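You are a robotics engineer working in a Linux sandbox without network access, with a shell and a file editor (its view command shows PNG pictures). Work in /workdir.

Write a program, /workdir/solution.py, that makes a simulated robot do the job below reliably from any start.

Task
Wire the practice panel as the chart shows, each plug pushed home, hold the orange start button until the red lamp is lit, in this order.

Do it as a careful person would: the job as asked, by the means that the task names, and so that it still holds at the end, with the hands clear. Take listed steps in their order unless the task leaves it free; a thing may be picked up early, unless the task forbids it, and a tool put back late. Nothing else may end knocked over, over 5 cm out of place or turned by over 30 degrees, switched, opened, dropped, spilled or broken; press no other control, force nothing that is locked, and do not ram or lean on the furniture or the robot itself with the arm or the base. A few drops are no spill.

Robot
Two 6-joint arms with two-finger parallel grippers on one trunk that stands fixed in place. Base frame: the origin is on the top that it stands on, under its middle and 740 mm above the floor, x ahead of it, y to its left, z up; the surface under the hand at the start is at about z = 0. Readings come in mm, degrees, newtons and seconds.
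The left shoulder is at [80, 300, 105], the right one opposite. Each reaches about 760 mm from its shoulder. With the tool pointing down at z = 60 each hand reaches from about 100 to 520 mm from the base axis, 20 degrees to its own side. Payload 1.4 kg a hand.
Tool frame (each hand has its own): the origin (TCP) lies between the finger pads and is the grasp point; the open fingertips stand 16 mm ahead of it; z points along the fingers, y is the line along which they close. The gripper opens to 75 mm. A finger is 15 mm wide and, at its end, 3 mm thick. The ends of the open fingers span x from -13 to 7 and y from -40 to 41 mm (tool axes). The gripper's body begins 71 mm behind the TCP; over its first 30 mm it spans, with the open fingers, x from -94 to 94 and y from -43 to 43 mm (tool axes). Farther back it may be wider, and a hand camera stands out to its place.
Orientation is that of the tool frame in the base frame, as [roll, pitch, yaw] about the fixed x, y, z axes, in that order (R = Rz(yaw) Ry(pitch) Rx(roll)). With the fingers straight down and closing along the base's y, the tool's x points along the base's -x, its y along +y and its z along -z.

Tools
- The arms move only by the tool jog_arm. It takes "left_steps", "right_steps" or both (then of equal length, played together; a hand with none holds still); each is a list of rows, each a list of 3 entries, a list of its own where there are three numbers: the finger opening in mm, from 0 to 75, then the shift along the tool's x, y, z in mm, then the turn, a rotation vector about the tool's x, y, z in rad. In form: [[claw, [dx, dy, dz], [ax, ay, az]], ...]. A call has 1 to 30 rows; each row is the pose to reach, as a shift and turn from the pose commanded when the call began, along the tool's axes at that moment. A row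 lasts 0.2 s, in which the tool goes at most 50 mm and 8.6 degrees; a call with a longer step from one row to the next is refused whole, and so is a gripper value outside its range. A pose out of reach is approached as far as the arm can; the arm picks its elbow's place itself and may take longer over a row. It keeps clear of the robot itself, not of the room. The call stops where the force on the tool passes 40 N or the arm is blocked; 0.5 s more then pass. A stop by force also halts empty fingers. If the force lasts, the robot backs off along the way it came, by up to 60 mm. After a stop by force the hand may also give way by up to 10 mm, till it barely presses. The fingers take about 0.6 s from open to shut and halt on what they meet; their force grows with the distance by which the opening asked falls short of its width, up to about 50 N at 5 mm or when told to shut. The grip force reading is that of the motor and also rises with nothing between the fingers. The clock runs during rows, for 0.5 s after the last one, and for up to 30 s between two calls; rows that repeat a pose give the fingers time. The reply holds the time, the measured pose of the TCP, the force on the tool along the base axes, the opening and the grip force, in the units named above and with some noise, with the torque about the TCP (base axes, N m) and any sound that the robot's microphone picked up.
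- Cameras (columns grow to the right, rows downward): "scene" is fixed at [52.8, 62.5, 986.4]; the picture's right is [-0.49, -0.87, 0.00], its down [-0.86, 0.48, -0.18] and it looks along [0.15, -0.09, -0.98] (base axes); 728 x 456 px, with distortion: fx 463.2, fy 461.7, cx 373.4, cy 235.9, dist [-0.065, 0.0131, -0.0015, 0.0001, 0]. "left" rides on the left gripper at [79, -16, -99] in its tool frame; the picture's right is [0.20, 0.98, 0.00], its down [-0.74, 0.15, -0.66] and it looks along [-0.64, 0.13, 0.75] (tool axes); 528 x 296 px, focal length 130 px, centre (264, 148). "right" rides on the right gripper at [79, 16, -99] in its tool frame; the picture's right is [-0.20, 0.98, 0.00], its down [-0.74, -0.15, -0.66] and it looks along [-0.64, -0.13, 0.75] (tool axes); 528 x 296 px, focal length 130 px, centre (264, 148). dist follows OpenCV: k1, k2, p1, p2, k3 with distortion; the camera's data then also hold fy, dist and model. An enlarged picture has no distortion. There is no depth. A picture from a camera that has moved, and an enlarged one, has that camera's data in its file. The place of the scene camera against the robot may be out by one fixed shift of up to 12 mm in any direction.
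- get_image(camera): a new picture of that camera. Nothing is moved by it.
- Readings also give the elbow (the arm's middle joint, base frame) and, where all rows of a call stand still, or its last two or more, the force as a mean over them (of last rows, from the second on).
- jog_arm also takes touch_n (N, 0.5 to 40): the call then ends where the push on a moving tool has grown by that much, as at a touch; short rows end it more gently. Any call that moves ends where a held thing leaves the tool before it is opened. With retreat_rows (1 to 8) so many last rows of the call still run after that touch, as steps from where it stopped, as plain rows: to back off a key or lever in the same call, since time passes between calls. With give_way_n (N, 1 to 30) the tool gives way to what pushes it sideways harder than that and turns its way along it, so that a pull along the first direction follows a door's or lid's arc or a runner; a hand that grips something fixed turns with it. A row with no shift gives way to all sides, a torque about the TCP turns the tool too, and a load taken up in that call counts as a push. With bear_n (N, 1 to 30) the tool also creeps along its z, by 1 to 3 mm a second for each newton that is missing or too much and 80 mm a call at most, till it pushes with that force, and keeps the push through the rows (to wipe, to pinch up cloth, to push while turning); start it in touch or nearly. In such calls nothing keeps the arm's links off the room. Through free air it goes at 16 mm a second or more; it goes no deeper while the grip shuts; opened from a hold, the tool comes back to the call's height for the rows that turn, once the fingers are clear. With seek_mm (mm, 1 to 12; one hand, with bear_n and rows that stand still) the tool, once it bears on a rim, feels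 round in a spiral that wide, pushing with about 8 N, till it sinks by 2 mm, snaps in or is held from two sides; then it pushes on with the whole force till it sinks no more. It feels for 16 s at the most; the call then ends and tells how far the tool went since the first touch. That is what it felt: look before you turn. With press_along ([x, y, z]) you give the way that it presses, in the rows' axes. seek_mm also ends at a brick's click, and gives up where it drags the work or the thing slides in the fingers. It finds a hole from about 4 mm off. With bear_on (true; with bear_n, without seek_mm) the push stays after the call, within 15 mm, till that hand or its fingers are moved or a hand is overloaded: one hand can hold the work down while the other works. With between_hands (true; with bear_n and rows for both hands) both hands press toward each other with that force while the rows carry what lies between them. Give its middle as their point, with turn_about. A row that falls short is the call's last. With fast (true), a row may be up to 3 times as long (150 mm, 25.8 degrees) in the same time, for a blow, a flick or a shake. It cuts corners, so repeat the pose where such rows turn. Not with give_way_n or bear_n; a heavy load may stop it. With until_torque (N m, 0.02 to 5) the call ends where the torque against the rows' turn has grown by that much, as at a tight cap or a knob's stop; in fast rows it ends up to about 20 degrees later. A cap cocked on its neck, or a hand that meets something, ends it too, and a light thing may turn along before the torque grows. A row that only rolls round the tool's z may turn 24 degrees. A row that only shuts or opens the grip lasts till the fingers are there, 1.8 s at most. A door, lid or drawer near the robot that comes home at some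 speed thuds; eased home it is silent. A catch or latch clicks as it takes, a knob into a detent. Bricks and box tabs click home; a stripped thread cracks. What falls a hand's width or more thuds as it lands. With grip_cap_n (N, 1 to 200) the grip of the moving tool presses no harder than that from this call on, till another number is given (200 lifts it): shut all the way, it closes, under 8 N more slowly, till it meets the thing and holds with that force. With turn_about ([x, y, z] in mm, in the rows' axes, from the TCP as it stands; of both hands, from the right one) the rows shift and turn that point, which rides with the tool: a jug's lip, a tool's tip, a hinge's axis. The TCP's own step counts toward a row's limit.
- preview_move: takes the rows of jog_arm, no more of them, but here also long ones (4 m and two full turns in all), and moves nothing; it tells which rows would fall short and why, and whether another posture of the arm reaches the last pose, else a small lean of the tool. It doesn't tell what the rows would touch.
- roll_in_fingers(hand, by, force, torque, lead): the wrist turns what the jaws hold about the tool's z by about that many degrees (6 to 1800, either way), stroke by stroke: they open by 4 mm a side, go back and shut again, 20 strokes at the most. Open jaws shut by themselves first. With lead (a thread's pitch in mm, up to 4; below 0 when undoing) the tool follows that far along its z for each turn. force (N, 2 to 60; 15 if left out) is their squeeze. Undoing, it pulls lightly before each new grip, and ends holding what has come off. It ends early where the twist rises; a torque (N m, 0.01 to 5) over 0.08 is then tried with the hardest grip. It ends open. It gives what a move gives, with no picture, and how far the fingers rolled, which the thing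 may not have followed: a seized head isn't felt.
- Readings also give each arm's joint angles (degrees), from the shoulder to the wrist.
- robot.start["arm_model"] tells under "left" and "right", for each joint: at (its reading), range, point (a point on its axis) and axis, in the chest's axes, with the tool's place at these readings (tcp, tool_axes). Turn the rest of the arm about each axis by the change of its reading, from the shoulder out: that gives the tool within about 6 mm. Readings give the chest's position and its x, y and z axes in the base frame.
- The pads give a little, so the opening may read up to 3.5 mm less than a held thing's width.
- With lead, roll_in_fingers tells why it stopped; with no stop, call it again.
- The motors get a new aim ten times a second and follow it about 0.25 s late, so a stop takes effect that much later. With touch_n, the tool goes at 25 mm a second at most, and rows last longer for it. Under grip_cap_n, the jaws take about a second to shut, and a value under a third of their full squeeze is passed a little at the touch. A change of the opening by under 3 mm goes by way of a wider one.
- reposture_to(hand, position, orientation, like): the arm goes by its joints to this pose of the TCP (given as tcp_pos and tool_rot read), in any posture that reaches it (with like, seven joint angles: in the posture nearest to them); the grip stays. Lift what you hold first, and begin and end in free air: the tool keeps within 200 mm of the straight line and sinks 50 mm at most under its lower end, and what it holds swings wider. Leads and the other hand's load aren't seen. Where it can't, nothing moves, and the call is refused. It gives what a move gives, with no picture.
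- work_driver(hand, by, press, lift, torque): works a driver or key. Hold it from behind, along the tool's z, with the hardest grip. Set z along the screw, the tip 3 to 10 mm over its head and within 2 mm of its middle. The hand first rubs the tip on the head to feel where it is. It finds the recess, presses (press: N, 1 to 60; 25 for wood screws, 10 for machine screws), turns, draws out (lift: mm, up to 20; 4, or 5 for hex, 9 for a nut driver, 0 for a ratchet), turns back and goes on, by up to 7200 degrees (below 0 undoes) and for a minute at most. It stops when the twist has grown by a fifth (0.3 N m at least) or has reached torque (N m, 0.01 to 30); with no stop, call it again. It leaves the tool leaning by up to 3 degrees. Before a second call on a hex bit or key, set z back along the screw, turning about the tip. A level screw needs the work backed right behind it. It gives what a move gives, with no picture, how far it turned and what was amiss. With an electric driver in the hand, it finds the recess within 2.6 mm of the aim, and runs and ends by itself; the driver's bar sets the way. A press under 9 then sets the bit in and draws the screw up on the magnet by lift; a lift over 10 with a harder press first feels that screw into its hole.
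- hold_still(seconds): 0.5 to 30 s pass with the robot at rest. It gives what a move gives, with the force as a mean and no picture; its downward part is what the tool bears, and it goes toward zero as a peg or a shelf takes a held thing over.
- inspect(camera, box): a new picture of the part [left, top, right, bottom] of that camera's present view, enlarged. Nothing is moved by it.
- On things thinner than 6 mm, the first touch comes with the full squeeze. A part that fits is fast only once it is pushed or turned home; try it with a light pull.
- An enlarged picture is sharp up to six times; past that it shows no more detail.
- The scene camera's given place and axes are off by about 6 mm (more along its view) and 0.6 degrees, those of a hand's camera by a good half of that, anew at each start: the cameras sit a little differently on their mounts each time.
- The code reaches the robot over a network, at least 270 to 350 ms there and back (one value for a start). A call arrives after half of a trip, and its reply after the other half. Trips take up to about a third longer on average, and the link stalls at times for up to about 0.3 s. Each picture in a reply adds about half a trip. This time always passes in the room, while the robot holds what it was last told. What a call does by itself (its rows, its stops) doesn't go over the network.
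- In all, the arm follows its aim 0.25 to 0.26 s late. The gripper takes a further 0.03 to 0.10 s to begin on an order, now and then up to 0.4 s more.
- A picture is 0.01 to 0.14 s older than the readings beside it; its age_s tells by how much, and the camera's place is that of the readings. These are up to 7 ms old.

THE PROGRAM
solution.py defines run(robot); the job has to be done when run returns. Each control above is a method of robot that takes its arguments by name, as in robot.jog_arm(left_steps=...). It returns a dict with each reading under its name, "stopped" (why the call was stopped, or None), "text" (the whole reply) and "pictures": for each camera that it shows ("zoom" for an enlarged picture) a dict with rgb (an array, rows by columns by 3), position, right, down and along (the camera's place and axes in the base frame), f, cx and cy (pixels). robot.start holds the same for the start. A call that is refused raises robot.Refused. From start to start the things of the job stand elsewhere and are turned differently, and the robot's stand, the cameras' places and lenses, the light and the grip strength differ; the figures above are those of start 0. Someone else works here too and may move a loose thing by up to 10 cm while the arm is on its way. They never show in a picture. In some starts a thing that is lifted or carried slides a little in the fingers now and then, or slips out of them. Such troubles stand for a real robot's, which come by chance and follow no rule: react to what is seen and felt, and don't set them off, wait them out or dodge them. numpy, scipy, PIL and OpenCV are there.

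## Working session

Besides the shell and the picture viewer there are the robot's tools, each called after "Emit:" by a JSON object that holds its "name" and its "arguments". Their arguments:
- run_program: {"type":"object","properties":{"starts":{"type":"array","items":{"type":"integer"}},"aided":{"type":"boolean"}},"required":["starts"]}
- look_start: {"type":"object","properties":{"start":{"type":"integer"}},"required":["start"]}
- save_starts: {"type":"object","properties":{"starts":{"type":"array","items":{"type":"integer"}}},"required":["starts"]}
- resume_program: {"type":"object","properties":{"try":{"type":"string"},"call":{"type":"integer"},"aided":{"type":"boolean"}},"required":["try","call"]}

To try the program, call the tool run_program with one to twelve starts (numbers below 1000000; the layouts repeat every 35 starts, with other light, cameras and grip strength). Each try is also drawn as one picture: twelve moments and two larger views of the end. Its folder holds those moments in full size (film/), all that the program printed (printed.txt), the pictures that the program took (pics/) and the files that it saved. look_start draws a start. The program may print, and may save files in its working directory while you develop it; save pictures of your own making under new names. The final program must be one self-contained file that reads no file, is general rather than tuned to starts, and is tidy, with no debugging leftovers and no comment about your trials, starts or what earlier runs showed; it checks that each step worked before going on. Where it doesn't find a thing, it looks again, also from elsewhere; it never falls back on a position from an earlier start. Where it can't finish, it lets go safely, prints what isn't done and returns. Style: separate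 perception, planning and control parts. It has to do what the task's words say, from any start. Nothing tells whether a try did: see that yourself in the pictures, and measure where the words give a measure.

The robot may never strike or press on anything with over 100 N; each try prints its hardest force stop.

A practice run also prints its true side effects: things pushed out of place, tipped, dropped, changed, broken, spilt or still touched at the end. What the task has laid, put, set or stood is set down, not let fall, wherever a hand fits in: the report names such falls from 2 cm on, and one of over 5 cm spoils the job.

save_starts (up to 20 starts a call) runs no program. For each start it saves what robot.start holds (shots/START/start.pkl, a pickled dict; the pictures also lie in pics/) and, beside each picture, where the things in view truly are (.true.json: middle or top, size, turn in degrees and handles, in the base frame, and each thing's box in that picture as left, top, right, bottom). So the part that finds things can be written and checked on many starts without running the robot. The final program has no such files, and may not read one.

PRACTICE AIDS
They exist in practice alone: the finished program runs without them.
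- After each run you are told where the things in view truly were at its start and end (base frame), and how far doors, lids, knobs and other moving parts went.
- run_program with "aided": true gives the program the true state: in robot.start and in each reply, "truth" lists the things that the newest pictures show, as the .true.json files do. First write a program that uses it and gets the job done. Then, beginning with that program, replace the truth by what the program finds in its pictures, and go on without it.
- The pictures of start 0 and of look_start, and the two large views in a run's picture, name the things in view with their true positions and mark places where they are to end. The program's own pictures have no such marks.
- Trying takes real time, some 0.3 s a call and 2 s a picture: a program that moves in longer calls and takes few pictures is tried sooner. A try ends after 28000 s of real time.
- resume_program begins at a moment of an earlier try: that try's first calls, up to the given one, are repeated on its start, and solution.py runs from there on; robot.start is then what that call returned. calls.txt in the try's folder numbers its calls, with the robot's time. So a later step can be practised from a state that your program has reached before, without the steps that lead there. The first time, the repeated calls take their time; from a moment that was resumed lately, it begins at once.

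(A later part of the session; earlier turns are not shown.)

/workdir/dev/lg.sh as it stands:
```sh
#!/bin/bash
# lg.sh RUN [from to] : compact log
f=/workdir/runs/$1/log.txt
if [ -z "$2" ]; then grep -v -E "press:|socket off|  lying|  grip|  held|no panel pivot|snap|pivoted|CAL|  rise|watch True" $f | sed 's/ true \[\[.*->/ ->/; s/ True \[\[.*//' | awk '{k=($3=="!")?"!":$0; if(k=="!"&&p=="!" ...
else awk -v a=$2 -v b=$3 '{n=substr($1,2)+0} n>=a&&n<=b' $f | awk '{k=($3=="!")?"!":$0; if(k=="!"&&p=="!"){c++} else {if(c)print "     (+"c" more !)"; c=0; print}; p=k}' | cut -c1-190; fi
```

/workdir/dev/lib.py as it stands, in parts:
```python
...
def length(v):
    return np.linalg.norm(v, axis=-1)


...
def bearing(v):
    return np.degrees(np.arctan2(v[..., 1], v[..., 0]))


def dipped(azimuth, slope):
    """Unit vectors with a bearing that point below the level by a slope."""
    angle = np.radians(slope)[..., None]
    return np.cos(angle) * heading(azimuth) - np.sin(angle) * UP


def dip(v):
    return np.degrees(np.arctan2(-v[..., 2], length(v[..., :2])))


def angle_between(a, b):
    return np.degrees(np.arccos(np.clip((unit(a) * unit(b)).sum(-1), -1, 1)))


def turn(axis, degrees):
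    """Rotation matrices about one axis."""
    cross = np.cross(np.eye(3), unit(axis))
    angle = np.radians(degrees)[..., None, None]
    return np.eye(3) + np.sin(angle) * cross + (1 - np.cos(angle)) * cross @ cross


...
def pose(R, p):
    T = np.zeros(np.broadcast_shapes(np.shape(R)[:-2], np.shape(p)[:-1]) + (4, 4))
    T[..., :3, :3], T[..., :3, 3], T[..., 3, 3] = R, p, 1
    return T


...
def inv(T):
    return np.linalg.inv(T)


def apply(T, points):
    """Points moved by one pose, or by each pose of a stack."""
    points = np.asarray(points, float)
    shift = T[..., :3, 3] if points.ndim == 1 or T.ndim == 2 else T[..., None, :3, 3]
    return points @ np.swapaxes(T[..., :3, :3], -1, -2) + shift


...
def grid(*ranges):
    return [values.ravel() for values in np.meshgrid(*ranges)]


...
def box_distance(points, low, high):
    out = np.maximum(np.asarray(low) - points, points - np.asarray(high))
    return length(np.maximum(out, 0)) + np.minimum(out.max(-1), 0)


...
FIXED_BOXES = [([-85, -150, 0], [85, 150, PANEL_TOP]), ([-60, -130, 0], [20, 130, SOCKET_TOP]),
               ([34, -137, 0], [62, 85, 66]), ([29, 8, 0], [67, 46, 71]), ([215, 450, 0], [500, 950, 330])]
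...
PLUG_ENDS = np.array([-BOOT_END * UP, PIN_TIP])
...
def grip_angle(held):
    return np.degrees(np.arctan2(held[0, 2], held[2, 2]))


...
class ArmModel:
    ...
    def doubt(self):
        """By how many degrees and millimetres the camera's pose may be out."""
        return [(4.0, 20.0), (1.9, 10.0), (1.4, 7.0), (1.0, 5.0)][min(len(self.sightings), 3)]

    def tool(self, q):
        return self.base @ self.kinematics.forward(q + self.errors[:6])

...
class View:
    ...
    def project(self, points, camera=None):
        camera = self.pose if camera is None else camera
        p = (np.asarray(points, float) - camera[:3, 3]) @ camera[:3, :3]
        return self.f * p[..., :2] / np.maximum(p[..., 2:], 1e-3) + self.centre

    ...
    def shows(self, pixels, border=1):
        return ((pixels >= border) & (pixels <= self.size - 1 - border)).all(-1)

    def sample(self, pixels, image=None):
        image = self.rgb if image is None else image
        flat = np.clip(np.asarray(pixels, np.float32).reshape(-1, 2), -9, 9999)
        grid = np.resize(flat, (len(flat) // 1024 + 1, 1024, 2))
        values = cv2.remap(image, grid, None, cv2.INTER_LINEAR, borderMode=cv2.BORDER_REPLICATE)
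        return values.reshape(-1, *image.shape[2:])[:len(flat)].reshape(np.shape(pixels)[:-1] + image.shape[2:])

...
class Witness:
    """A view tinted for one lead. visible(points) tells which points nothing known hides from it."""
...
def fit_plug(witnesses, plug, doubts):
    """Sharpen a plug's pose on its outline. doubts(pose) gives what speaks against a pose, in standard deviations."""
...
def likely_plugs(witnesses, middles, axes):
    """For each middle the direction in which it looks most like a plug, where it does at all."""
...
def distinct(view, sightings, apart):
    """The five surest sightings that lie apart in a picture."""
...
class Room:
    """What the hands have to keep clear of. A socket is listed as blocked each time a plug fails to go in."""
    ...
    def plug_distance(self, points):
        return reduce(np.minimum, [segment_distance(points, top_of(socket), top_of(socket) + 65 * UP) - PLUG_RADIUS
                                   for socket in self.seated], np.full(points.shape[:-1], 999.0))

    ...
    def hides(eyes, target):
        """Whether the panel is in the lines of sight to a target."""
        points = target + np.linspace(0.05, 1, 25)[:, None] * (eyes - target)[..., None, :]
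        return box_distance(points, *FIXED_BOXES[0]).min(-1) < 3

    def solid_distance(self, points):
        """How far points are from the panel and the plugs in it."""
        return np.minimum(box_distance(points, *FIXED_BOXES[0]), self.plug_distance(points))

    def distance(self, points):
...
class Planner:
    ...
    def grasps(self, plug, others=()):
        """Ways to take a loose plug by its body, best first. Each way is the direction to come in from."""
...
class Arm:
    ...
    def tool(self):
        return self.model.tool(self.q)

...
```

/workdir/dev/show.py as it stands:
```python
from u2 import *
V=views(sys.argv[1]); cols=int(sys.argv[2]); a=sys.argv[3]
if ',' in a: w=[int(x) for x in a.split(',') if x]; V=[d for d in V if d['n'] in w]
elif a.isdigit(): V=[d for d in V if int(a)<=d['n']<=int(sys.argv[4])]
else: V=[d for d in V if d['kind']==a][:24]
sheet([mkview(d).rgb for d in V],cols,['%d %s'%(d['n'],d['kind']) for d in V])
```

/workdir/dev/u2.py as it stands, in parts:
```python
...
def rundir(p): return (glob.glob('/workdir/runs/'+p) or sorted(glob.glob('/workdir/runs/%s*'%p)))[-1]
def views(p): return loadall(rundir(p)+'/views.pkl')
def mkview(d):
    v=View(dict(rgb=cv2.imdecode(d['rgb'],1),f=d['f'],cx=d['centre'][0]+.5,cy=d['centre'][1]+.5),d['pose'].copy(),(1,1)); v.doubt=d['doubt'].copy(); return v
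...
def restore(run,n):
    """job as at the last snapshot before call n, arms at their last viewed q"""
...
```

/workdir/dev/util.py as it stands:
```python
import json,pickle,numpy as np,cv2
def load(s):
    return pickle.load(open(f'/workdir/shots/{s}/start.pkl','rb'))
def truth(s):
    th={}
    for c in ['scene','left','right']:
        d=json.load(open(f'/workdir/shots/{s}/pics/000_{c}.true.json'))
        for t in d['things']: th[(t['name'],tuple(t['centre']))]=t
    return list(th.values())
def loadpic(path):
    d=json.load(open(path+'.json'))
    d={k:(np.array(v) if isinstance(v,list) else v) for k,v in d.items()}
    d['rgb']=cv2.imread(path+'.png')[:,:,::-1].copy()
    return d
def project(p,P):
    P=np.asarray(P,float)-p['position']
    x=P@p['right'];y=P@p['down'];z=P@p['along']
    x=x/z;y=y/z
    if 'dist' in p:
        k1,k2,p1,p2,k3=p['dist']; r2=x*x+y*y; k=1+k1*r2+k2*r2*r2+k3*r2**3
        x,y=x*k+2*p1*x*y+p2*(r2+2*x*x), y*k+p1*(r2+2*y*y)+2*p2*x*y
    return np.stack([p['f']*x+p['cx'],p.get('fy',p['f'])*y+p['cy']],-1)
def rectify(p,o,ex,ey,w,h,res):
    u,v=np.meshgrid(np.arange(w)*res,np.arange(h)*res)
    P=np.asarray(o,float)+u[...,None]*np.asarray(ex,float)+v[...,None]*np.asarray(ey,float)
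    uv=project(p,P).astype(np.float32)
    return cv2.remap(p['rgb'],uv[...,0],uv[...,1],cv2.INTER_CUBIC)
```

View /workdir/dev/v.png

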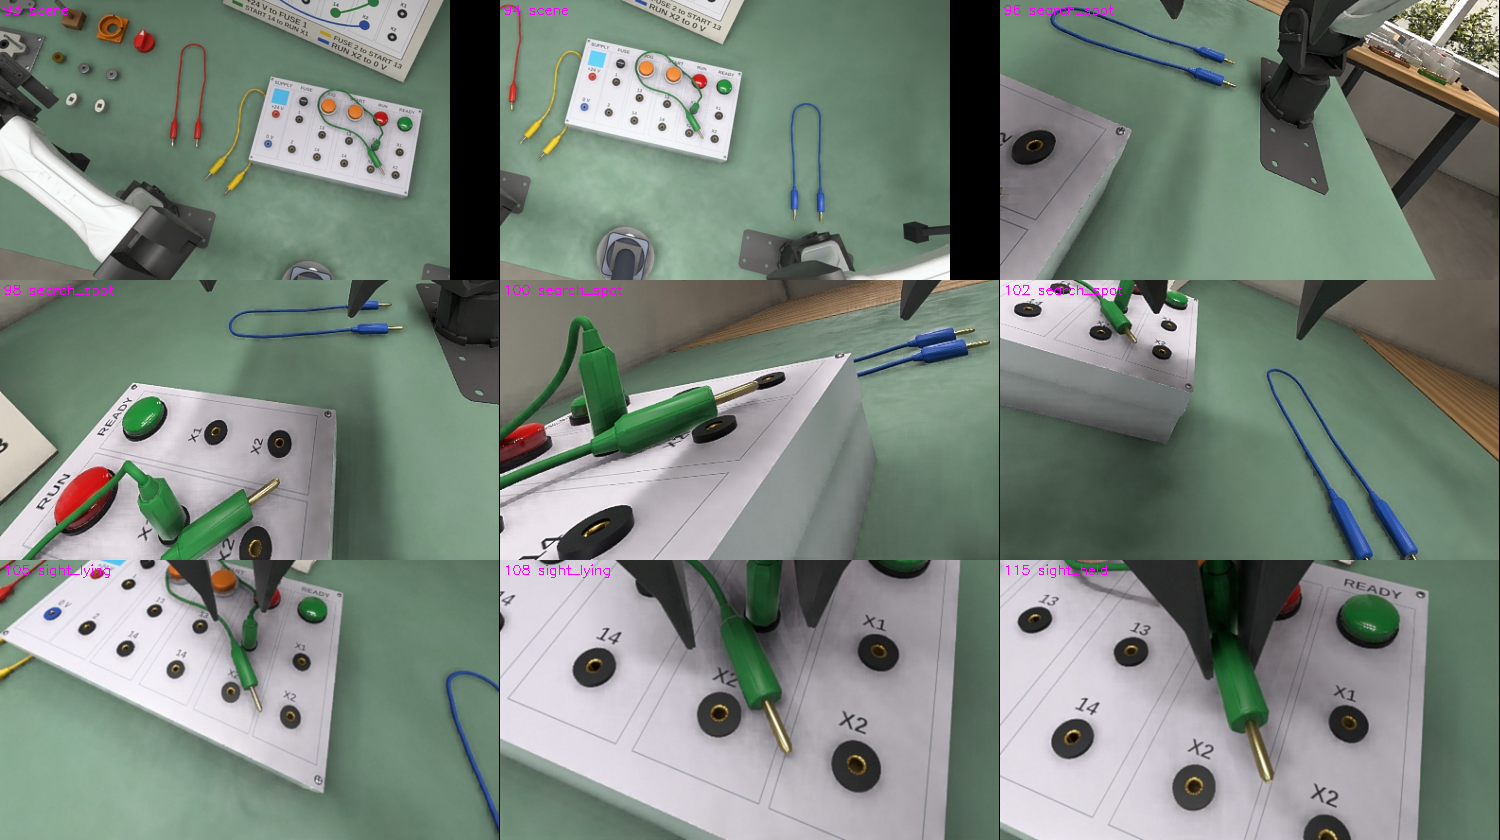

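```bash
cd /workdir && dev/lg.sh 033_start136 41 110 | grep -v "socket off" | head -40; cd dev; python show.py 033_start136 4 32,40,44,47,54,66,109,112,114,118,120,122,124,126,128,132,227,229,257,326
```

```text
[41 101s] STEP green [[86, -207, 5, 146, 0], [59, -247, 6, 147, 2]] true [[84, -206, 6, 146, 0], [57, -246, 6, 146, 0]] -> ('right', 'right', 'RUN X1', [86, -207], 'cost 42.2 grasp 7.6 open 
[43 106s]   lying [82, -205, 5, 146, 0] others 3 true [[84, -206, 6, 146, 0], [57, -246, 6, 146, 0]]
[46 110s]   lying [82, -206, 4, 146, -2] others 1 true [[84, -206, 6, 146, 0], [57, -246, 6, 146, 0]]
[49 116s]   press: lead [ 0.6 -0.1  6. ] at [  94.5 -215.2   17.6] F [-2.  -2.5  7.3] T [-0.2, -0.19, -0.1]
[50 118s]   press: lead [ 6.2  5.3 11.5] at [  94.4 -215.7   17.3] F [ 0.8 -2.6  8.3] T [-0.14, 0.06, 0.06]
[51 120s]   grip ang 86.8 back 23.0 sunk 0.0 at [  91.5 -217.1   16. ]
[51 120s]   grip: lean 8 open 27 cost 6.6
[53 122s]   held ang 86.6 back 24.4 sunk 2.8 y-0.0 b0.91 p0.82 v1 gap 11.3
[55 128s]   no panel pivot
[59 139s]   press: lead [9.3 2.3 1.5] at [  85.4 -126.4   75.3] F [3.8 1.5 0.9] T [-0.03, -0.03, 0.03]
[60 141s]   press: lead [10.3  1.9  2.4] at [  78.8 -125.6   75.7] F [2.5 2.4 0.2] T [-0.02, -0.08, 0.0]
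[61 142s]   press: lead [ 0.6 -0.6  0. ] at [  77.8 -125.5   74.6] F [ 0.  -1.1 -0.8] T [-0.02, -0.02, 0.0]
[65 148s]   held ang 34.9 back 26.1 sunk 4.3 y-0.1 b0.62 p0.65 v1 gap 11.3
[65 148s] pivoted [  89.9 -125.5  119.9] [[101, -125, 92, -180, 88], [115, -173, 21, -93, 51]]
[68 159s]   watch True eye [-200.9  172.2  134.5] side 0.88 holder az -125
[96 196s]   press: lead [ 4.3  6.6 10.8] at [-14.7 -85.4  99.7] F [ 0.  -0.1  4. ] T [-0.03, 0.0, 0.03]
[99 202s]   ! ['heard: snap']
[99 202s]   press: lead [20.4 42.5 43. ] at [-14.9 -87.8  88.1] F [-0.8 -1.2 14.2] T [0.04, -0.08, -0.06]
[100 205s]   press: lead [-0.1  0.   0. ] at [-12.3 -86.5  90.9] F [ 0.3  1.2 -0.2] T [0.03, -0.06, 0.02]
[101 205s]   rise after push 1.2 [[-8, -75, 63, -121, 89], [100, -98, 22, -65, 54]]
[105 210s]   rise 0.4
[105 210s]   rise -0.0
[105 210s] INSERTED RUN X1 True [[-8, -75, 63, -122, 89], [100, -98, 22, -67, 54]]
[109 222s] STEP green [] true [[-8, -75, 63, -122, 89], [100, -98, 22, -68, 54]] -> None
[109 222s] HANDSEARCH green
```

View /workdir/dev/v.png

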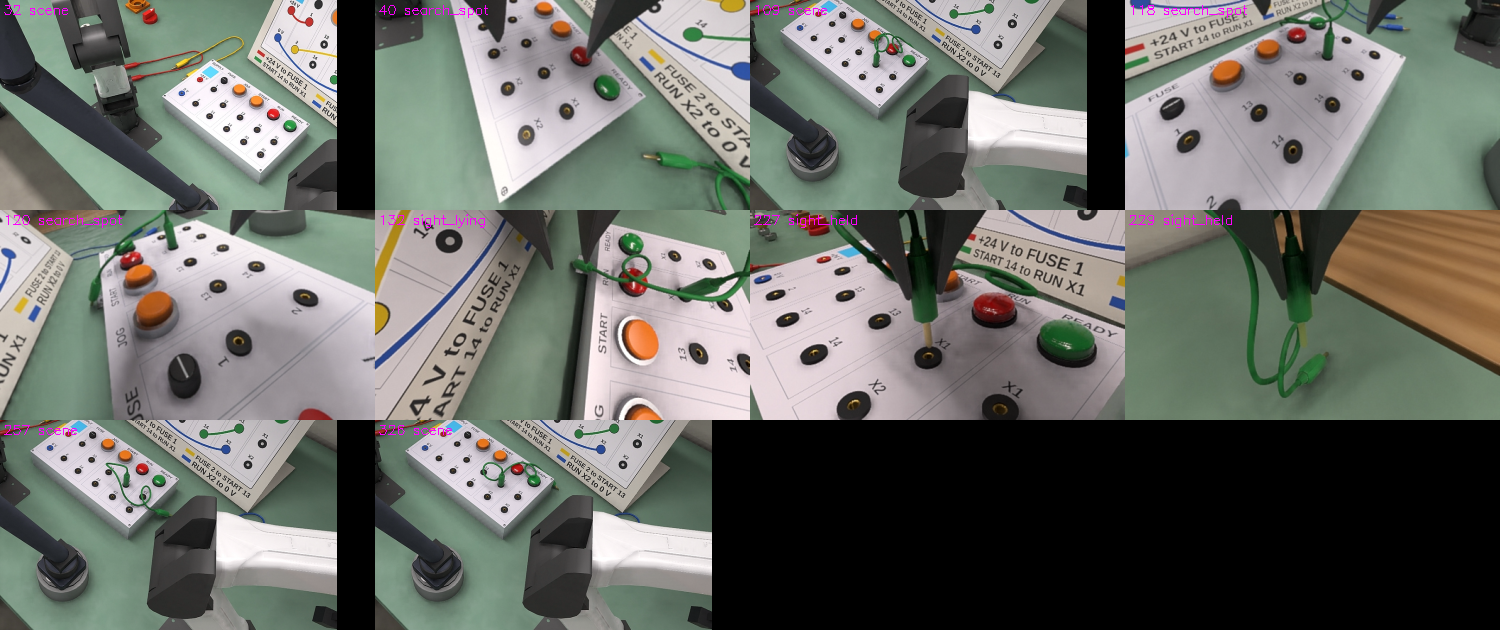

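```bash
cd /workdir/dev && cat > t32.py <<'EOF'
from u2 import *
def brief(p): return np.r_[apply(p,[0,0,-8.]),bearing(p[:3,2]),np.degrees(np.arcsin(-p[2,2]))].round().astype(int).tolist()
V=views('033_start136')
for n in (109,257,326,471):
    job=restore('033_start136',n)
    if n==109: print('chart',job.room.chart[:3,3],bearing(job.room.chart[:3,0]),'feet',[w.arm.model.foot for w in job.workers])
    d=[d for d in V if d['n']>=n and any(length(p[:2,3]-[-8,-75])>20 for p in d['true']['green'])][0]
    p=[p for p in d['true']['green'] if length(p[:2,3]-[-8,-75])>20][0]
    print(n,d['n'],brief(p))
    for w in job.workers:
        g=w.planner.grasps(p)
        print('  ',w.arm.name,[('%.1f'%c.cost,c.opening,int(grip_angle(inv(c.tool)@p)),int(bearing(c.tool[:3,0]))) for c in g[:3]])
EOF
python t32.py; python show.py 033_start136 4 110 135; cp v.png v1.png;  python show.py 033_start136 4 258 284; cp v.png v2.png
```

```text
chart [171.7 -87.2   0. ] -5.704987788747176 feet [array([-175.1,  194.2,   -0.4]), array([-165.8, -411.4,   -0.3])]
109 109 [100, -98, 22, -68, 54]
   left [('10.0', 38, -19, -176), ('11.6', 27.0, -16, 175), ('12.1', 38, -16, 175)]
   right [('13.7', 38, -12, -176), ('13.8', 38, -18, 175), ('14.4', 38, -28, 175)]
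257 257 [13, -171, 18, 119, 41]
   left [('1.8', 27.0, 57, 118), ('2.0', 27.0, 56, 127), ('2.3', 38, 57, 118)]
   right [('0.7', 27.0, 33, 118), ('0.8', 27.0, 32, 127), ('0.9', 27.0, 24, 118)]
326 326 [98, -141, 18, -83, 41]
   left [('14.5', 38, -8, 178), ('17.3', 38, -7, 178), ('17.9', 38, -1, 178)]
   right [('16.2', 19, 73, -83), ('17.0', 19, 65, -83), ('17.1', 19, 65, -83)]
471 471 [107, -91, 20, -68, 48]
   left [('8.1', 38, -25, 166), ('8.2', 38, -20, 175), ('8.3', 27.0, -24, 166)]
   right [('9.8', 38, -27, 166), ('10.1', 38, -22, 175), ('10.3', 27.0, 68, -86)]
```

View /workdir/dev/v1.png

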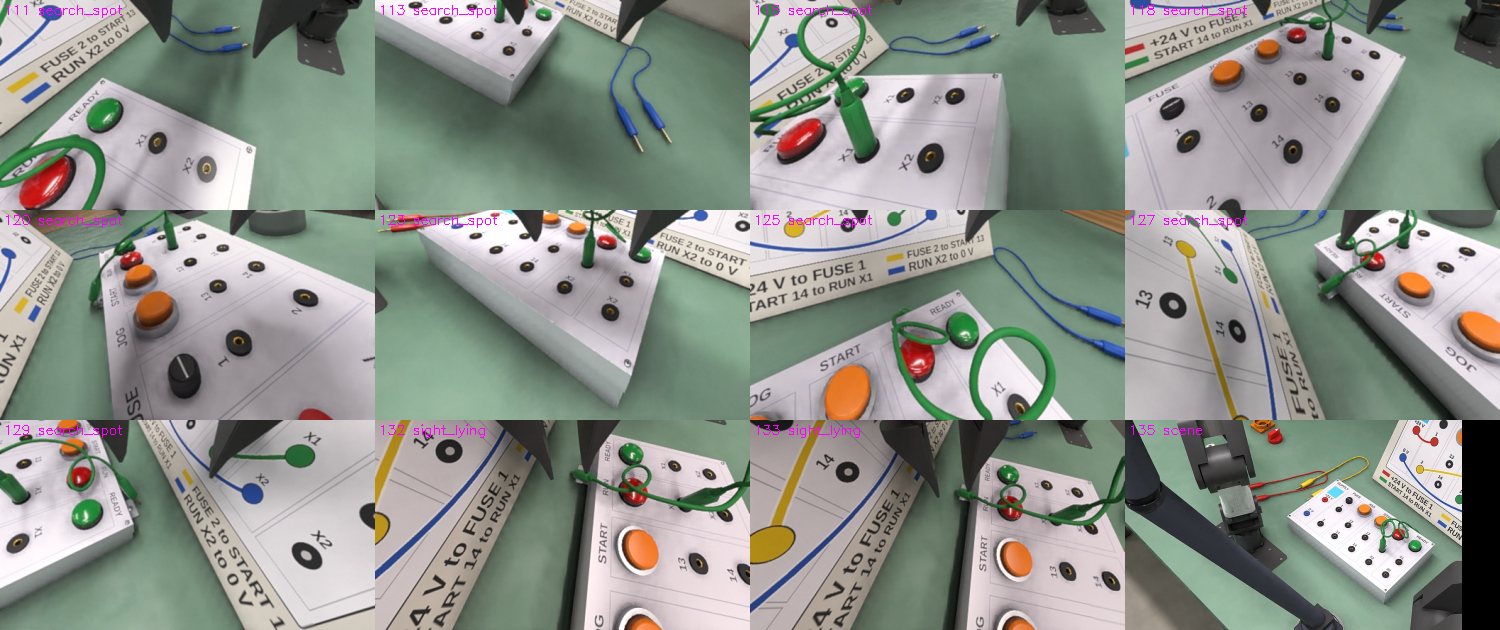

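View /workdir/dev/v2.png

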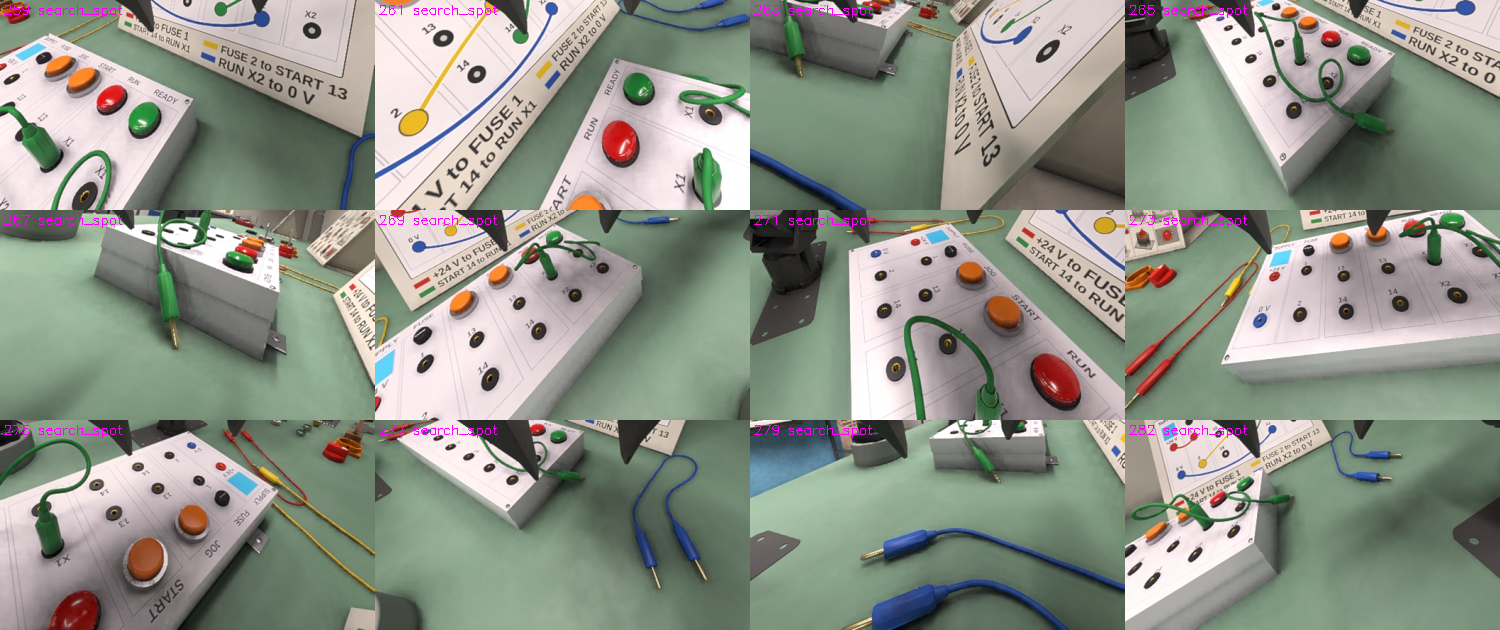

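```bash
cd /workdir/dev && cat > t33.py <<'EOF'
from u2 import *
from multiprocessing import Pool
def brief(p): return np.r_[apply(p,[0,0,-8.]),bearing(p[:3,2]),np.degrees(np.arcsin(-p[2,2]))].round().astype(int).tolist()
def groups(run):
    V=[d for d in views(run) if d['kind']=='search_spot']; G=[]
    for d in V:
        if G and d['n']-G[-1][-1]['n']<8 and G[-1][-1]['colour']==d['colour']: G[-1].append(d)
        else: G.append([d])
    return G
def colour_at(run,n):
    c=None
    for l in open(rundir(run)+'/log.txt'):
        if 'HANDSEARCH' in l and int(l[1:].split()[0])<=n: c=l.split()[-1]
    return c
def cases(run):
    out=[]
    for G in groups(run):
        c=colour_at(run,G[0]['n']); room=Room(np.array([-285.,0,0]),G[0]['chart'],G[0]['seated'])
        T={}
        for d in G:
            for p in d['true'][c]:
                if room.plug_distance(apply(p,[0,0,-8.])[None])[0]>-2: T[tuple(brief(p)[:2])]=p
        T=[p for i,p in enumerate(T.values()) if all(length(p[:3,3]-o[:3,3])>20 for o in list(T.values())[:i])]
        for p in T:
            m=apply(p,[0,0,-8.])
            if room.solid_distance(m)>60: continue
            vs=[d for d in G if mkview(d).shows(mkview(d).project(m),25) and not room.hides(d['pose'][:3,3],m)]
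            if len(vs)>1: out.append((run,c,p,vs,room))
    return out
if __name__=='__main__':
    runs=[os.path.basename(p) for p in sorted(glob.glob('/workdir/runs/03[13]_start*')+glob.glob('/workdir/runs/02[46]_start*')) if os.path.exists(p+'/views.pkl') and 'HANDSEARCH' in open(p+'/log.txt').read()]
    C=sum(map(cases,runs),[])
    for run,c,p,vs,room in C: print(run,c,brief(p),[d['n'] for d in vs])
    pickle.dump(C,open('c33.pkl','wb'))
EOF
python t33.py
```

```text
024_start0 yellow [-131, 70, 6, 165, 0] [492, 494, 496]
024_start15 yellow [-33, 157, 6, 7, 0] [239, 241, 243]
024_start2 green [-134, -113, 6, -39, 0] [86, 88, 90]
024_start30 green [-141, -160, 6, -94, 2] [86, 88, 90]
026_start1 yellow [-143, 137, 6, 131, 0] [262, 264, 266]
026_start12 yellow [64, 191, 6, -178, 0] [198, 200, 202]
026_start13 blue [89, -171, 7, 87, 4] [484, 488]
026_start13 blue [89, -171, 7, 87, 4] [498, 500]
026_start13 blue [89, -171, 7, 87, 4] [511, 513]
026_start22 yellow [-3, 192, 6, 148, 0] [161, 166]
026_start22 green [-121, -150, 6, -5, 0] [521, 523, 525]
026_start22 green [-121, -150, 6, -5, 0] [536, 538, 540]
026_start22 green [-121, -150, 6, -5, 0] [551, 553, 555]
026_start22 green [-121, -150, 6, -5, 0] [566, 568, 570]
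026_start22 green [-121, -150, 6, -5, 0] [581, 583, 585]
026_start22 green [-121, -150, 6, -5, 0] [596, 598, 600]
026_start22 green [-121, -150, 6, -5, 0] [610, 614]
026_start22 green [-123, -150, 7, -5, 0] [639, 641, 643]
026_start22 green [-123, -150, 7, -5, 0] [659, 661, 663]
026_start22 green [-123, -150, 7, -5, 0] [679, 681, 683]
026_start4 red [-116, 157, 6, -5, 0] [502, 504, 506]
026_start4 red [-117, 157, 6, -6, 0] [544, 546, 548]
026_start4 red [-117, 157, 6, -6, 0] [572, 574, 576]
026_start5 green [-41, -172, 6, 11, 0] [86, 88]
026_start6 green [-88, -162, 6, 9, 0] [84, 86, 89]
026_start6 green [-88, -161, 6, 7, 0] [137, 139, 142]
026_start9 blue [90, -165, 7, 90, 0] [493, 495, 498]
026_start9 blue [90, -165, 7, 90, 0] [510, 513]
026_start9 blue [90, -165, 7, 90, 0] [523, 526]
026_start9 blue [-60, 104, 64, 20, 24] [701, 703, 705]
026_start9 blue [-83, 177, 6, -116, 2] [703, 705]
026_start9 blue [-36, 171, 20, -35, 47] [739, 741, 743]
026_start9 blue [-14, 184, 14, 106, 32] [739, 741, 743]
026_start9 blue [-61, 163, 24, 43, 64] [739, 741, 743]
026_start9 blue [-21, 187, 13, -70, 27] [761, 763]
026_start9 blue [-18, 206, 11, 59, 22] [761, 763]
031_start19 green [-16, -158, 6, 1, 0] [91, 93]
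031_start22 yellow [-3, 192, 6, 148, 0] [202, 207]
031_start22 green [-122, -154, 6, -2, 0] [634, 636, 638]
031_start22 green [-122, -154, 6, -2, 0] [655, 657, 659]
031_start22 green [-122, -154, 6, -2, 0] [673, 675, 677]
031_start22 green [-122, -154, 6, -2, 0] [701, 703, 705]
031_start22 green [-122, -154, 6, -2, 0] [726, 728, 730]
031_start22 green [-122, -154, 6, -2, 0] [751, 753, 755]
033_start115 yellow [-112, 165, 7, 161, 0] [243, 245, 248]
033_start127 green [-119, -164, 6, -163, 0] [528, 530, 532]
033_start128 yellow [-66, 209, 6, -177, 0] [274, 276, 279]
033_start128 red [-122, 58, 6, -80, 2] [642, 644, 646]
033_start136 green [84, -206, 6, 146, 0] [35, 40]
033_start136 green [100, -98, 22, -68, 54] [120, 127, 129]
033_start136 green [100, -98, 22, -68, 54] [142, 146, 158]
033_start136 green [13, -171, 18, 119, 41] [263, 265, 267, 277, 279, 282]
033_start136 green [98, -141, 18, -83, 41] [355, 359, 365, 382]
033_start136 green [107, -91, 20, -68, 48] [473, 475, 477, 481]
033_start136 green [107, -91, 20, -68, 48] [493, 495]
033_start136 yellow [64, 204, 6, -68, 0] [645, 647, 649]
033_start137 green [-38, -84, 58, 42, 0] [98, 100, 102]
033_start139 blue [28, 34, 64, 50, 24] [637, 639, 641]
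033_start139 blue [28, 34, 64, 50, 24] [650, 652, 654]
033_start139 blue [28, 34, 64, 50, 24] [674, 676, 678]
033_start139 blue [28, 34, 64, 50, 24] [689, 691, 693]
```

```bash
cd /workdir/dev && cat > t34.py <<'EOF'
from u2 import *
from multiprocessing import Pool
from t33 import brief
def hidden(eye,pts):
    p=pts[:,None]+np.linspace(0.03,1,33)[:,None]**2*(eye-pts)[:,None]
    return box_distance(p,*FIXED_BOXES[0]).min(-1)<-0.5
def space(views,colour,room,around):
    witnesses=[Witness(v,colour,lambda pts,e=v.eye:~hidden(e,pts)) for v in views]
    middles=np.stack(grid(*(np.r_[-48:49:3.0]+value for value in around[:2]),np.r_[6:110:3.0]),1)
    for w in witnesses: middles=middles[w.view.sample(w.view.project(middles),w.lead)>0.45]
    middles=middles[room.solid_distance(middles)>3]
    fill=np.min([w.fill(middles) for w in witnesses],0)
    axes=dipped(*grid(np.r_[0:360:15.0],[-35.0,-15,0,15,35,55,70,85]))
    options=likely_plugs(witnesses,middles[np.argsort(-fill)[:min((fill>0.5).sum(),300)]],axes)
    options=distinct(views[0],options,6)
    starts=[o.pose for o in options]
    starts+=[p@pose(turn([0,1,0],np.float64(180)),[0,0,-33]) for p in starts[:2]]
    fits=[fit_plug(witnesses,p,lambda plug:[]) for p in starts]
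    return sorted([s for s in fits if room.distance(apply(s.pose,PLUG_ENDS)).min()>-2],key=lambda s:-s.worth)
def one(case):
    run,c,p,vs,room=case; m=apply(p,[0,0,-8.]); out=['%s %s %s'%(run,c,brief(p))]
    for a,b in list(combinations(vs,2))[:6]:
        t=time.process_time(); va,vb=mkview(a),mkview(b)
        r=space([va,vb],c,room,m+[9,-7,0])
        tx='   %d %d base %3.0f dip %2.0f %2.0f loc %d%d: '%(a['n'],b['n'],angle_between(va.eye-m,vb.eye-m),dip(m-va.eye),dip(m-vb.eye),va.doubt[0]<0.3,vb.doubt[0]<.3)
        for s in r[:2]:
            ang=angle_between(s.pose[:3,2],p[:3,2]); alt=angle_between(s.pose[:3,2]*[-1,-1,1],p[:3,2])
            tx+=' | w%.2f b%.2f p%.2f err %4.1f ang %3.0f/%3.0f'%(s.worth,s.body,s.pin,length(apply(s.pose,[0,0,-8.])-m),ang,alt)
        out.append(tx+' t%.1f'%(time.process_time()-t))
    return '\n'.join(out)
if __name__=='__main__':
    C=pickle.load(open('c33.pkl','rb')); seen=set(); D=[]
    for c in C:
        k=(c[0],tuple(np.round(np.array(brief(c[2])[:2])/8)))
        if k not in seen and not(c[0]=='026_start9' and c[3][0]['n']>700): seen.add(k); D.append(c)
    with Pool(2) as p:
        for r in p.imap(one,D): print(r)
EOF
OMP_NUM_THREADS=1 timeout 570 python t34.py
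```

```text
024_start0 yellow [-131, 70, 6, 165, 0]
   492 494 base  53 dip 56 63 loc 00:  | w1.21 b0.52 p0.40 err  1.4 ang   2/178 | w1.11 b0.41 p0.15 err  6.2 ang   2/178 t1.9
   492 496 base  33 dip 56 58 loc 00:  | w1.27 b0.54 p0.53 err  0.8 ang   3/177 | w1.09 b0.36 p0.00 err  2.0 ang  19/161 t1.6
   494 496 base  29 dip 63 58 loc 00:  | w1.36 b0.62 p0.33 err  0.9 ang   1/179 | w1.25 b0.52 p0.20 err  0.7 ang   5/175 t2.3
024_start15 yellow [-33, 157, 6, 7, 0]
   239 241 base  56 dip 65 24 loc 00:  | w1.43 b0.61 p0.14 err  1.0 ang 180/  0 | w1.31 b0.50 p0.45 err  1.0 ang 177/  3 t1.6
   239 243 base  33 dip 65 53 loc 00:  | w1.39 b0.56 p0.14 err  1.0 ang 180/  0 | w1.24 b0.54 p0.32 err  3.1 ang 174/  6 t1.7
   241 243 base  28 dip 24 53 loc 00:  | w1.45 b0.67 p0.14 err  1.8 ang 177/  3 | w1.42 b0.62 p0.23 err  1.1 ang 174/  6 t1.4
024_start2 green [-134, -113, 6, -39, 0]
   86 88 base  37 dip 47 58 loc 00:  | w1.43 b0.69 p0.55 err  2.2 ang 179/  1 | w1.42 b0.69 p0.55 err  2.3 ang 180/  0 t0.7
   86 90 base  30 dip 47 18 loc 00:  | w1.48 b0.75 p0.53 err  1.8 ang 178/  2 | w1.10 b0.49 p0.45 err  5.5 ang 177/  3 t0.9
   88 90 base  57 dip 58 18 loc 00:  | w1.25 b0.53 p0.42 err  0.9 ang 178/  2 | w1.09 b0.46 p0.37 err  4.5 ang 179/  1 t0.7
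024_start30 green [-141, -160, 6, -94, 2]
   86 88 base  60 dip 75 24 loc 00:  | w1.70 b0.92 p0.32 err  0.6 ang   2/176 | w1.66 b0.87 p0.18 err  0.6 ang   2/176 t0.9
   86 90 base  46 dip 75 59 loc 00:  | w1.42 b0.68 p0.32 err  1.2 ang   2/176 | w1.40 b0.67 p0.27 err  1.2 ang   2/176 t0.9
   88 90 base  74 dip 24 59 loc 00:  | w1.48 b0.71 p0.52 err  0.9 ang   2/176 | w1.35 b0.64 p0.04 err  1.7 ang   5/178 t1.0
026_start1 yellow [-143, 137, 6, 131, 0]
   262 264 base  39 dip 44 41 loc 00:  | w1.51 b0.72 p0.79 err  0.9 ang   0/180 | w1.51 b0.72 p0.88 err  1.0 ang   0/180 t1.1
   262 266 base  23 dip 44 28 loc 00:  | w1.51 b0.68 p0.68 err  2.3 ang   1/179 | w1.48 b0.65 p0.65 err  3.7 ang   2/178 t1.3
   264 266 base  30 dip 41 28 loc 00:  | w1.41 b0.69 p0.79 err  1.6 ang   0/180 | w1.37 b0.66 p0.71 err  1.7 ang   0/180 t1.1
026_start12 yellow [64, 191, 6, -178, 0]
   198 200 base  57 dip 54 26 loc 00:  | w1.64 b0.76 p0.70 err  1.0 ang   1/179 | w1.57 b0.69 p0.68 err  1.1 ang   1/179 t1.1
   198 202 base  40 dip 54 16 loc 00:  | w1.55 b0.79 p0.25 err  1.2 ang   1/179 | w1.52 b0.76 p0.37 err  1.2 ang   1/179 t1.4
   200 202 base  54 dip 26 16 loc 00:  | w1.52 b0.76 p0.38 err  0.7 ang   1/179 | w1.49 b0.74 p0.50 err  0.7 ang   1/179 t0.9
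026_start13 blue [89, -171, 7, 87, 4]
   484 488 base  59 dip 60 21 loc 00:  | w1.32 b0.59 p0.53 err  2.5 ang 170/  3 | w1.32 b0.59 p0.55 err  4.1 ang 169/  3 t0.9
026_start22 yellow [-3, 192, 6, 148, 0]
   161 166 base  56 dip 62 60 loc 00:  | w1.79 b0.86 p0.57 err  0.7 ang   0/180 | w1.76 b0.84 p0.48 err  0.6 ang   0/180 t1.4
026_start22 green [-121, -150, 6, -5, 0]
   521 523 base  37 dip 42 45 loc 00:  | w0.88 b0.46 p0.00 err 39.5 ang  64/116 | w0.56 b0.20 p0.00 err 13.7 ang 106/ 74 t1.2
   521 525 base  18 dip 42 27 loc 00:  | w1.48 b0.80 p0.14 err  0.8 ang 175/  5 | w1.16 b0.68 p0.00 err 16.9 ang   3/177 t1.8
   523 525 base  37 dip 45 27 loc 00:  | w1.16 b0.66 p0.73 err  0.9 ang 174/  6 | w0.90 b0.53 p0.00 err 17.7 ang   6/174 t0.7
026_start4 red [-116, 157, 6, -5, 0]
   502 504 base  57 dip 56 64 loc 00:  | w0.86 b0.40 p0.00 err 20.2 ang   3/177 t1.3
   502 506 base  42 dip 56 60 loc 00:  | w1.79 b0.80 p0.47 err  0.7 ang 180/  0 | w1.78 b0.79 p0.63 err  0.7 ang 180/  0 t1.2
   504 506 base  50 dip 64 60 loc 00:  | w1.64 b0.87 p0.62 err  0.8 ang 179/  1 | w1.52 b0.75 p0.57 err  0.7 ang 179/  1 t1.1
026_start4 red [-117, 157, 6, -6, 0]
   544 546 base  56 dip 57 64 loc 00:  | w1.10 b0.31 p0.25 err 12.5 ang 146/ 34 | w0.91 b0.41 p0.12 err 20.2 ang  19/161 t1.7
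   544 548 base  42 dip 57 60 loc 00:  | w1.81 b0.82 p0.37 err  1.1 ang 180/  0 | w1.79 b0.80 p0.47 err  0.8 ang 180/  0 t1.2
   546 548 base  50 dip 64 60 loc 00:  | w1.50 b0.73 p0.48 err  3.4 ang 179/  1 | w1.48 b0.71 p0.57 err  3.4 ang 179/  1 t1.1
026_start5 green [-41, -172, 6, 11, 0]
   86 88 base  50 dip 64 41 loc 00:  | w1.40 b0.62 p0.62 err  0.7 ang 179/  1 | w1.37 b0.59 p0.52 err  0.7 ang 179/  1 t1.1
026_start6 green [-88, -162, 6, 9, 0]
   84 86 base  52 dip 54 68 loc 00:  | w1.40 b0.71 p0.74 err  1.3 ang 178/  2 | w0.93 b0.40 p0.26 err  6.8 ang 176/  4 t0.9
   84 89 base  25 dip 54 29 loc 00:  | w1.45 b0.73 p0.25 err  1.6 ang 173/  7 | w1.37 b0.65 p0.00 err  1.2 ang 167/ 13 t1.2
   86 89 base  74 dip 68 29 loc 00:  | w1.39 b0.73 p0.82 err  1.6 ang 180/  0 | w1.28 b0.62 p0.09 err  1.3 ang 177/  3 t0.9
026_start9 blue [90, -165, 7, 90, 0]
   493 495 base  40 dip 41 14 loc 00:  | w1.53 b0.91 p0.10 err  1.3 ang 178/  2 | w1.32 b0.72 p0.00 err 25.2 ang   9/171 t1.0
   493 498 base  32 dip 41 12 loc 00:  | w1.49 b0.93 p0.40 err  1.5 ang 178/  2 | w1.24 b0.71 p0.00 err 17.8 ang   1/179 t1.0
   495 498 base  48 dip 14 12 loc 00:  | w1.46 b0.91 p0.10 err  1.7 ang 177/  3 | w1.13 b0.58 p0.00 err 12.7 ang   3/177 t0.9
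031_start19 green [-16, -158, 6, 1, 0]
   91 93 base  51 dip 64 51 loc 00:  | w1.40 b0.67 p0.48 err  2.1 ang 177/  3 | w1.35 b0.62 p0.59 err  2.0 ang 178/  2 t1.0
031_start22 yellow [-3, 192, 6, 148, 0]
   202 207 base  56 dip 61 60 loc 00:  | w1.76 b0.82 p0.57 err  0.6 ang   0/180 | w1.76 b0.82 p0.62 err  0.5 ang   0/180 t1.5
031_start22 green [-122, -154, 6, -2, 0]
   634 636 base  38 dip 41 41 loc 00:  | w1.14 b0.61 p0.00 err 29.2 ang  67/113 | w0.76 b0.35 p0.00 err 16.3 ang 115/ 65 t0.9
   634 638 base  18 dip 41 27 loc 00:  | w1.48 b0.81 p0.36 err  1.4 ang 175/  5 | w1.04 b0.57 p0.00 err 17.5 ang   4/176 t1.9
   636 638 base  35 dip 41 27 loc 00:  | w1.14 b0.69 p0.10 err  0.8 ang 174/  6 | w0.87 b0.55 p0.00 err 17.9 ang  12/168 t0.8
033_start115 yellow [-112, 165, 7, 161, 0]
   243 245 base  58 dip 56 63 loc 00:  | w1.53 b0.61 p0.55 err  1.2 ang   1/179 | w1.50 b0.58 p0.59 err  1.1 ang   0/180 t1.3
   243 248 base  31 dip 56 26 loc 00:  | w1.41 b0.60 p0.47 err  1.7 ang   1/179 | w1.36 b0.54 p0.62 err  1.8 ang   2/178 t1.5
   245 248 base  87 dip 63 26 loc 00:  | w1.55 b0.72 p0.55 err  1.1 ang   1/179 | w1.40 b0.58 p0.47 err  1.2 ang   1/179 t1.3
033_start127 green [-119, -164, 6, -163, 0]
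   528 530 base  35 dip 41 45 loc 00:  | w1.08 b0.65 p0.59 err  0.8 ang   3/177 | w0.93 b0.57 p0.00 err 17.7 ang 172/  8 t0.5
   528 532 base  17 dip 41 26 loc 00:  | w1.35 b0.72 p0.57 err  0.8 ang   5/175 | w1.09 b0.56 p0.00 err 17.6 ang 169/ 11 t1.7
   530 532 base  35 dip 45 26 loc 00:  | w0.65 b0.20 p0.00 err 21.9 ang  89/ 91 | w0.63 b0.28 p0.00 err  4.4 ang  40/140 t0.5
033_start128 yellow [-66, 209, 6, -177, 0]
   274 276 base  38 dip 47 39 loc 00:  | w1.66 b0.75 p0.10 err 45.8 ang  10/170 | w1.33 b0.60 p0.05 err 44.2 ang  40/140 t1.9
   274 279 base  40 dip 47 17 loc 00:  | w1.69 b0.77 p0.41 err  0.8 ang   0/180 | w1.61 b0.70 p0.45 err  0.8 ang   0/180 t1.9
   276 279 base  75 dip 39 17 loc 00:  | w1.23 b0.44 p0.10 err  2.3 ang   3/177 | w0.85 b0.29 p0.00 err 28.5 ang 153/ 27 t1.4
033_start128 red [-122, 58, 6, -80, 2]
   642 644 base  45 dip 73 54 loc 00:  | w1.82 b0.92 p0.12 err  0.9 ang  93/ 87 | w1.79 b0.89 p0.12 err  0.9 ang  93/ 87 t1.1
   642 646 base  43 dip 73 30 loc 00:  | w1.51 b0.73 p0.75 err  0.6 ang  93/ 87 | w1.45 b0.67 p0.76 err  0.6 ang  93/ 87 t1.1
   644 646 base  84 dip 54 30 loc 00:  | w1.71 b0.87 p0.25 err  0.8 ang  92/ 87 | w1.62 b0.78 p0.25 err  1.1 ang  92/ 87 t0.9
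033_start136 green [84, -206, 6, 146, 0]
   35 40 base  27 dip 42 52 loc 00:  | w1.51 b0.74 p0.44 err  0.6 ang   1/179 | w1.19 b0.47 p0.33 err  3.8 ang   2/178 t0.9
033_start136 green [100, -98, 22, -68, 54]
   120 127 base  37 dip 29 49 loc 00:  | w1.15 b0.51 p0.56 err  0.5 ang   8/ 71 | w1.15 b0.46 p0.38 err  0.7 ang   9/ 71 t0.9
   120 129 base  90 dip 29 59 loc 00:  | w1.17 b0.51 p0.57 err  0.8 ang   8/ 72 | w1.10 b0.43 p0.57 err  0.9 ang   8/ 71 t1.3
   127 129 base  72 dip 49 59 loc 00:  | w1.21 b0.48 p0.74 err  0.5 ang   8/ 71 | w1.16 b0.42 p0.75 err  0.4 ang   8/ 71 t1.1
033_start136 green [13, -171, 18, 119, 41]
   263 265 base  73 dip 19 57 loc 00:  | w0.66 b0.08 p0.43 err  5.0 ang  94/ 22 | w0.65 b0.12 p0.00 err 19.8 ang 152/ 89 t1.0
   263 267 base   8 dip 19 26 loc 00:  t1.2
   263 277 base  67 dip 19 50 loc 00:  | w1.01 b0.42 p0.19 err  7.3 ang  91/ 23 | w0.69 b0.36 p0.00 err 12.7 ang  85/160 t1.1
   263 279 base  10 dip 19 25 loc 00:  | w0.33 b0.35 p0.00 err 74.7 ang 126/ 29 t1.3
   263 282 base  89 dip 19 30 loc 00:  | w1.27 b0.61 p0.53 err  3.0 ang  93/ 23 | w1.25 b0.59 p0.60 err  2.9 ang  92/ 23 t0.8
   265 267 base  65 dip 57 26 loc 00:  | w1.07 b0.38 p0.50 err  2.0 ang  92/ 23 | w0.80 b0.31 p0.12 err 15.6 ang  93/155 t1.6
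033_start136 green [98, -141, 18, -83, 41]
   355 359 base  12 dip 18 24 loc 00:  | w1.29 b0.68 p0.50 err  1.1 ang   6/102 | w1.28 b0.67 p0.86 err  2.7 ang   6/ 97 t1.6
   355 365 base  10 dip 18 24 loc 00:  | w1.14 b0.56 p0.50 err  4.6 ang   5/ 98 | w0.93 b0.36 p0.19 err  6.5 ang  15/113 t1.3
   355 382 base  27 dip 18 12 loc 00:  | w0.74 b0.39 p0.29 err  2.7 ang  17/115 | w0.74 b0.47 p0.00 err 19.7 ang 143/ 45 t0.4
   359 365 base   2 dip 24 24 loc 00:  t1.8
   359 382 base  19 dip 24 12 loc 00:  | w0.95 b0.48 p0.33 err  0.6 ang   8/106 | w0.92 b0.46 p0.68 err  1.7 ang   5/ 98 t0.8
   365 382 base  21 dip 24 12 loc 00:  | w0.97 b0.53 p0.60 err  1.5 ang  10/ 91 | w0.72 b0.40 p0.00 err 17.7 ang 176/ 81 t0.7
033_start136 green [107, -91, 20, -68, 48]
   473 475 base  48 dip 47 58 loc 00:  | w0.88 b0.52 p0.00 err 14.7 ang 142/119 | w0.83 b0.43 p0.00 err 13.8 ang  15/ 99 t0.8
   473 477 base  47 dip 47 15 loc 00:  | w0.96 b0.41 p0.43 err  7.0 ang  10/ 85 | w0.85 b0.45 p0.00 err 18.1 ang 171/ 92 t0.9
   473 481 base  38 dip 47 19 loc 00:  | w1.38 b0.76 p0.63 err  0.7 ang  12/ 82 | w1.16 b0.53 p0.48 err  1.9 ang  10/ 85 t1.1
   475 477 base  93 dip 58 15 loc 00:  | w0.57 b0.25 p0.00 err 17.9 ang 162/ 78 | w0.56 b0.09 p0.00 err  4.3 ang  10/ 86 t0.4
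   475 481 base  85 dip 58 19 loc 00:  | w0.78 b0.35 p0.11 err 17.1 ang 172/ 94 | w0.75 b0.41 p0.00 err 11.1 ang 150/116 t0.4
   477 481 base  10 dip 15 19 loc 00:  | w1.13 b0.67 p0.05 err 21.0 ang 170/ 95 | w1.02 b0.55 p0.00 err 19.4 ang 158/110 t1.1
033_start136 yellow [64, 204, 6, -68, 0]
   645 647 base  47 dip 52 51 loc 00:  | w1.47 b0.64 p0.14 err  1.6 ang 179/  1 | w1.42 b0.59 p0.14 err  1.5 ang 178/  2 t1.6
   645 649 base  37 dip 52 47 loc 00:  | w1.53 b0.72 p0.10 err  4.4 ang 173/  7 | w1.45 b0.64 p0.10 err  4.0 ang 170/ 10 t1.2
   647 649 base  15 dip 51 47 loc 00:  | w1.53 b0.68 p0.20 err  1.6 ang 178/  2 | w1.52 b0.68 p0.00 err  2.7 ang 179/  1 t1.2
033_start137 green [-38, -84, 58, 42, 0]
   98 100 base  52 dip 65 14 loc 00:  | w1.32 b0.66 p0.77 err  0.2 ang 180/  0 | w1.21 b0.54 p0.77 err  1.4 ang 180/  0 t1.0
   98 102 base  45 dip 65 31 loc 00:  | w1.34 b0.63 p0.79 err  0.3 ang 179/  1 | w1.12 b0.41 p0.77 err  1.4 ang 178/  2 t0.9
   100 102 base  57 dip 14 31 loc 00:  | w1.37 b0.63 p0.89 err  0.2 ang 180/  0 | w1.16 b0.44 p0.72 err  2.1 ang 178/  2 t0.7
033_start139 blue [28, 34, 64, 50, 24]
   637 639 base  54 dip 21 20 loc 00:  | w1.24 b0.46 p0.00 err  5.1 ang 132/ 11 | w0.93 b0.44 p0.05 err 19.6 ang  48/172 t1.3
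   637 641 base  49 dip 21 41 loc 00:  | w1.10 b0.45 p0.23 err  6.3 ang 133/  7 | w1.06 b0.39 p0.36 err  2.8 ang 132/  6 t0.8
   639 641 base  93 dip 20 41 loc 00:  | w1.00 b0.44 p0.44 err  4.5 ang 145/ 18 | w0.87 b0.36 p0.12 err 34.7 ang  39/153 t1.1
```

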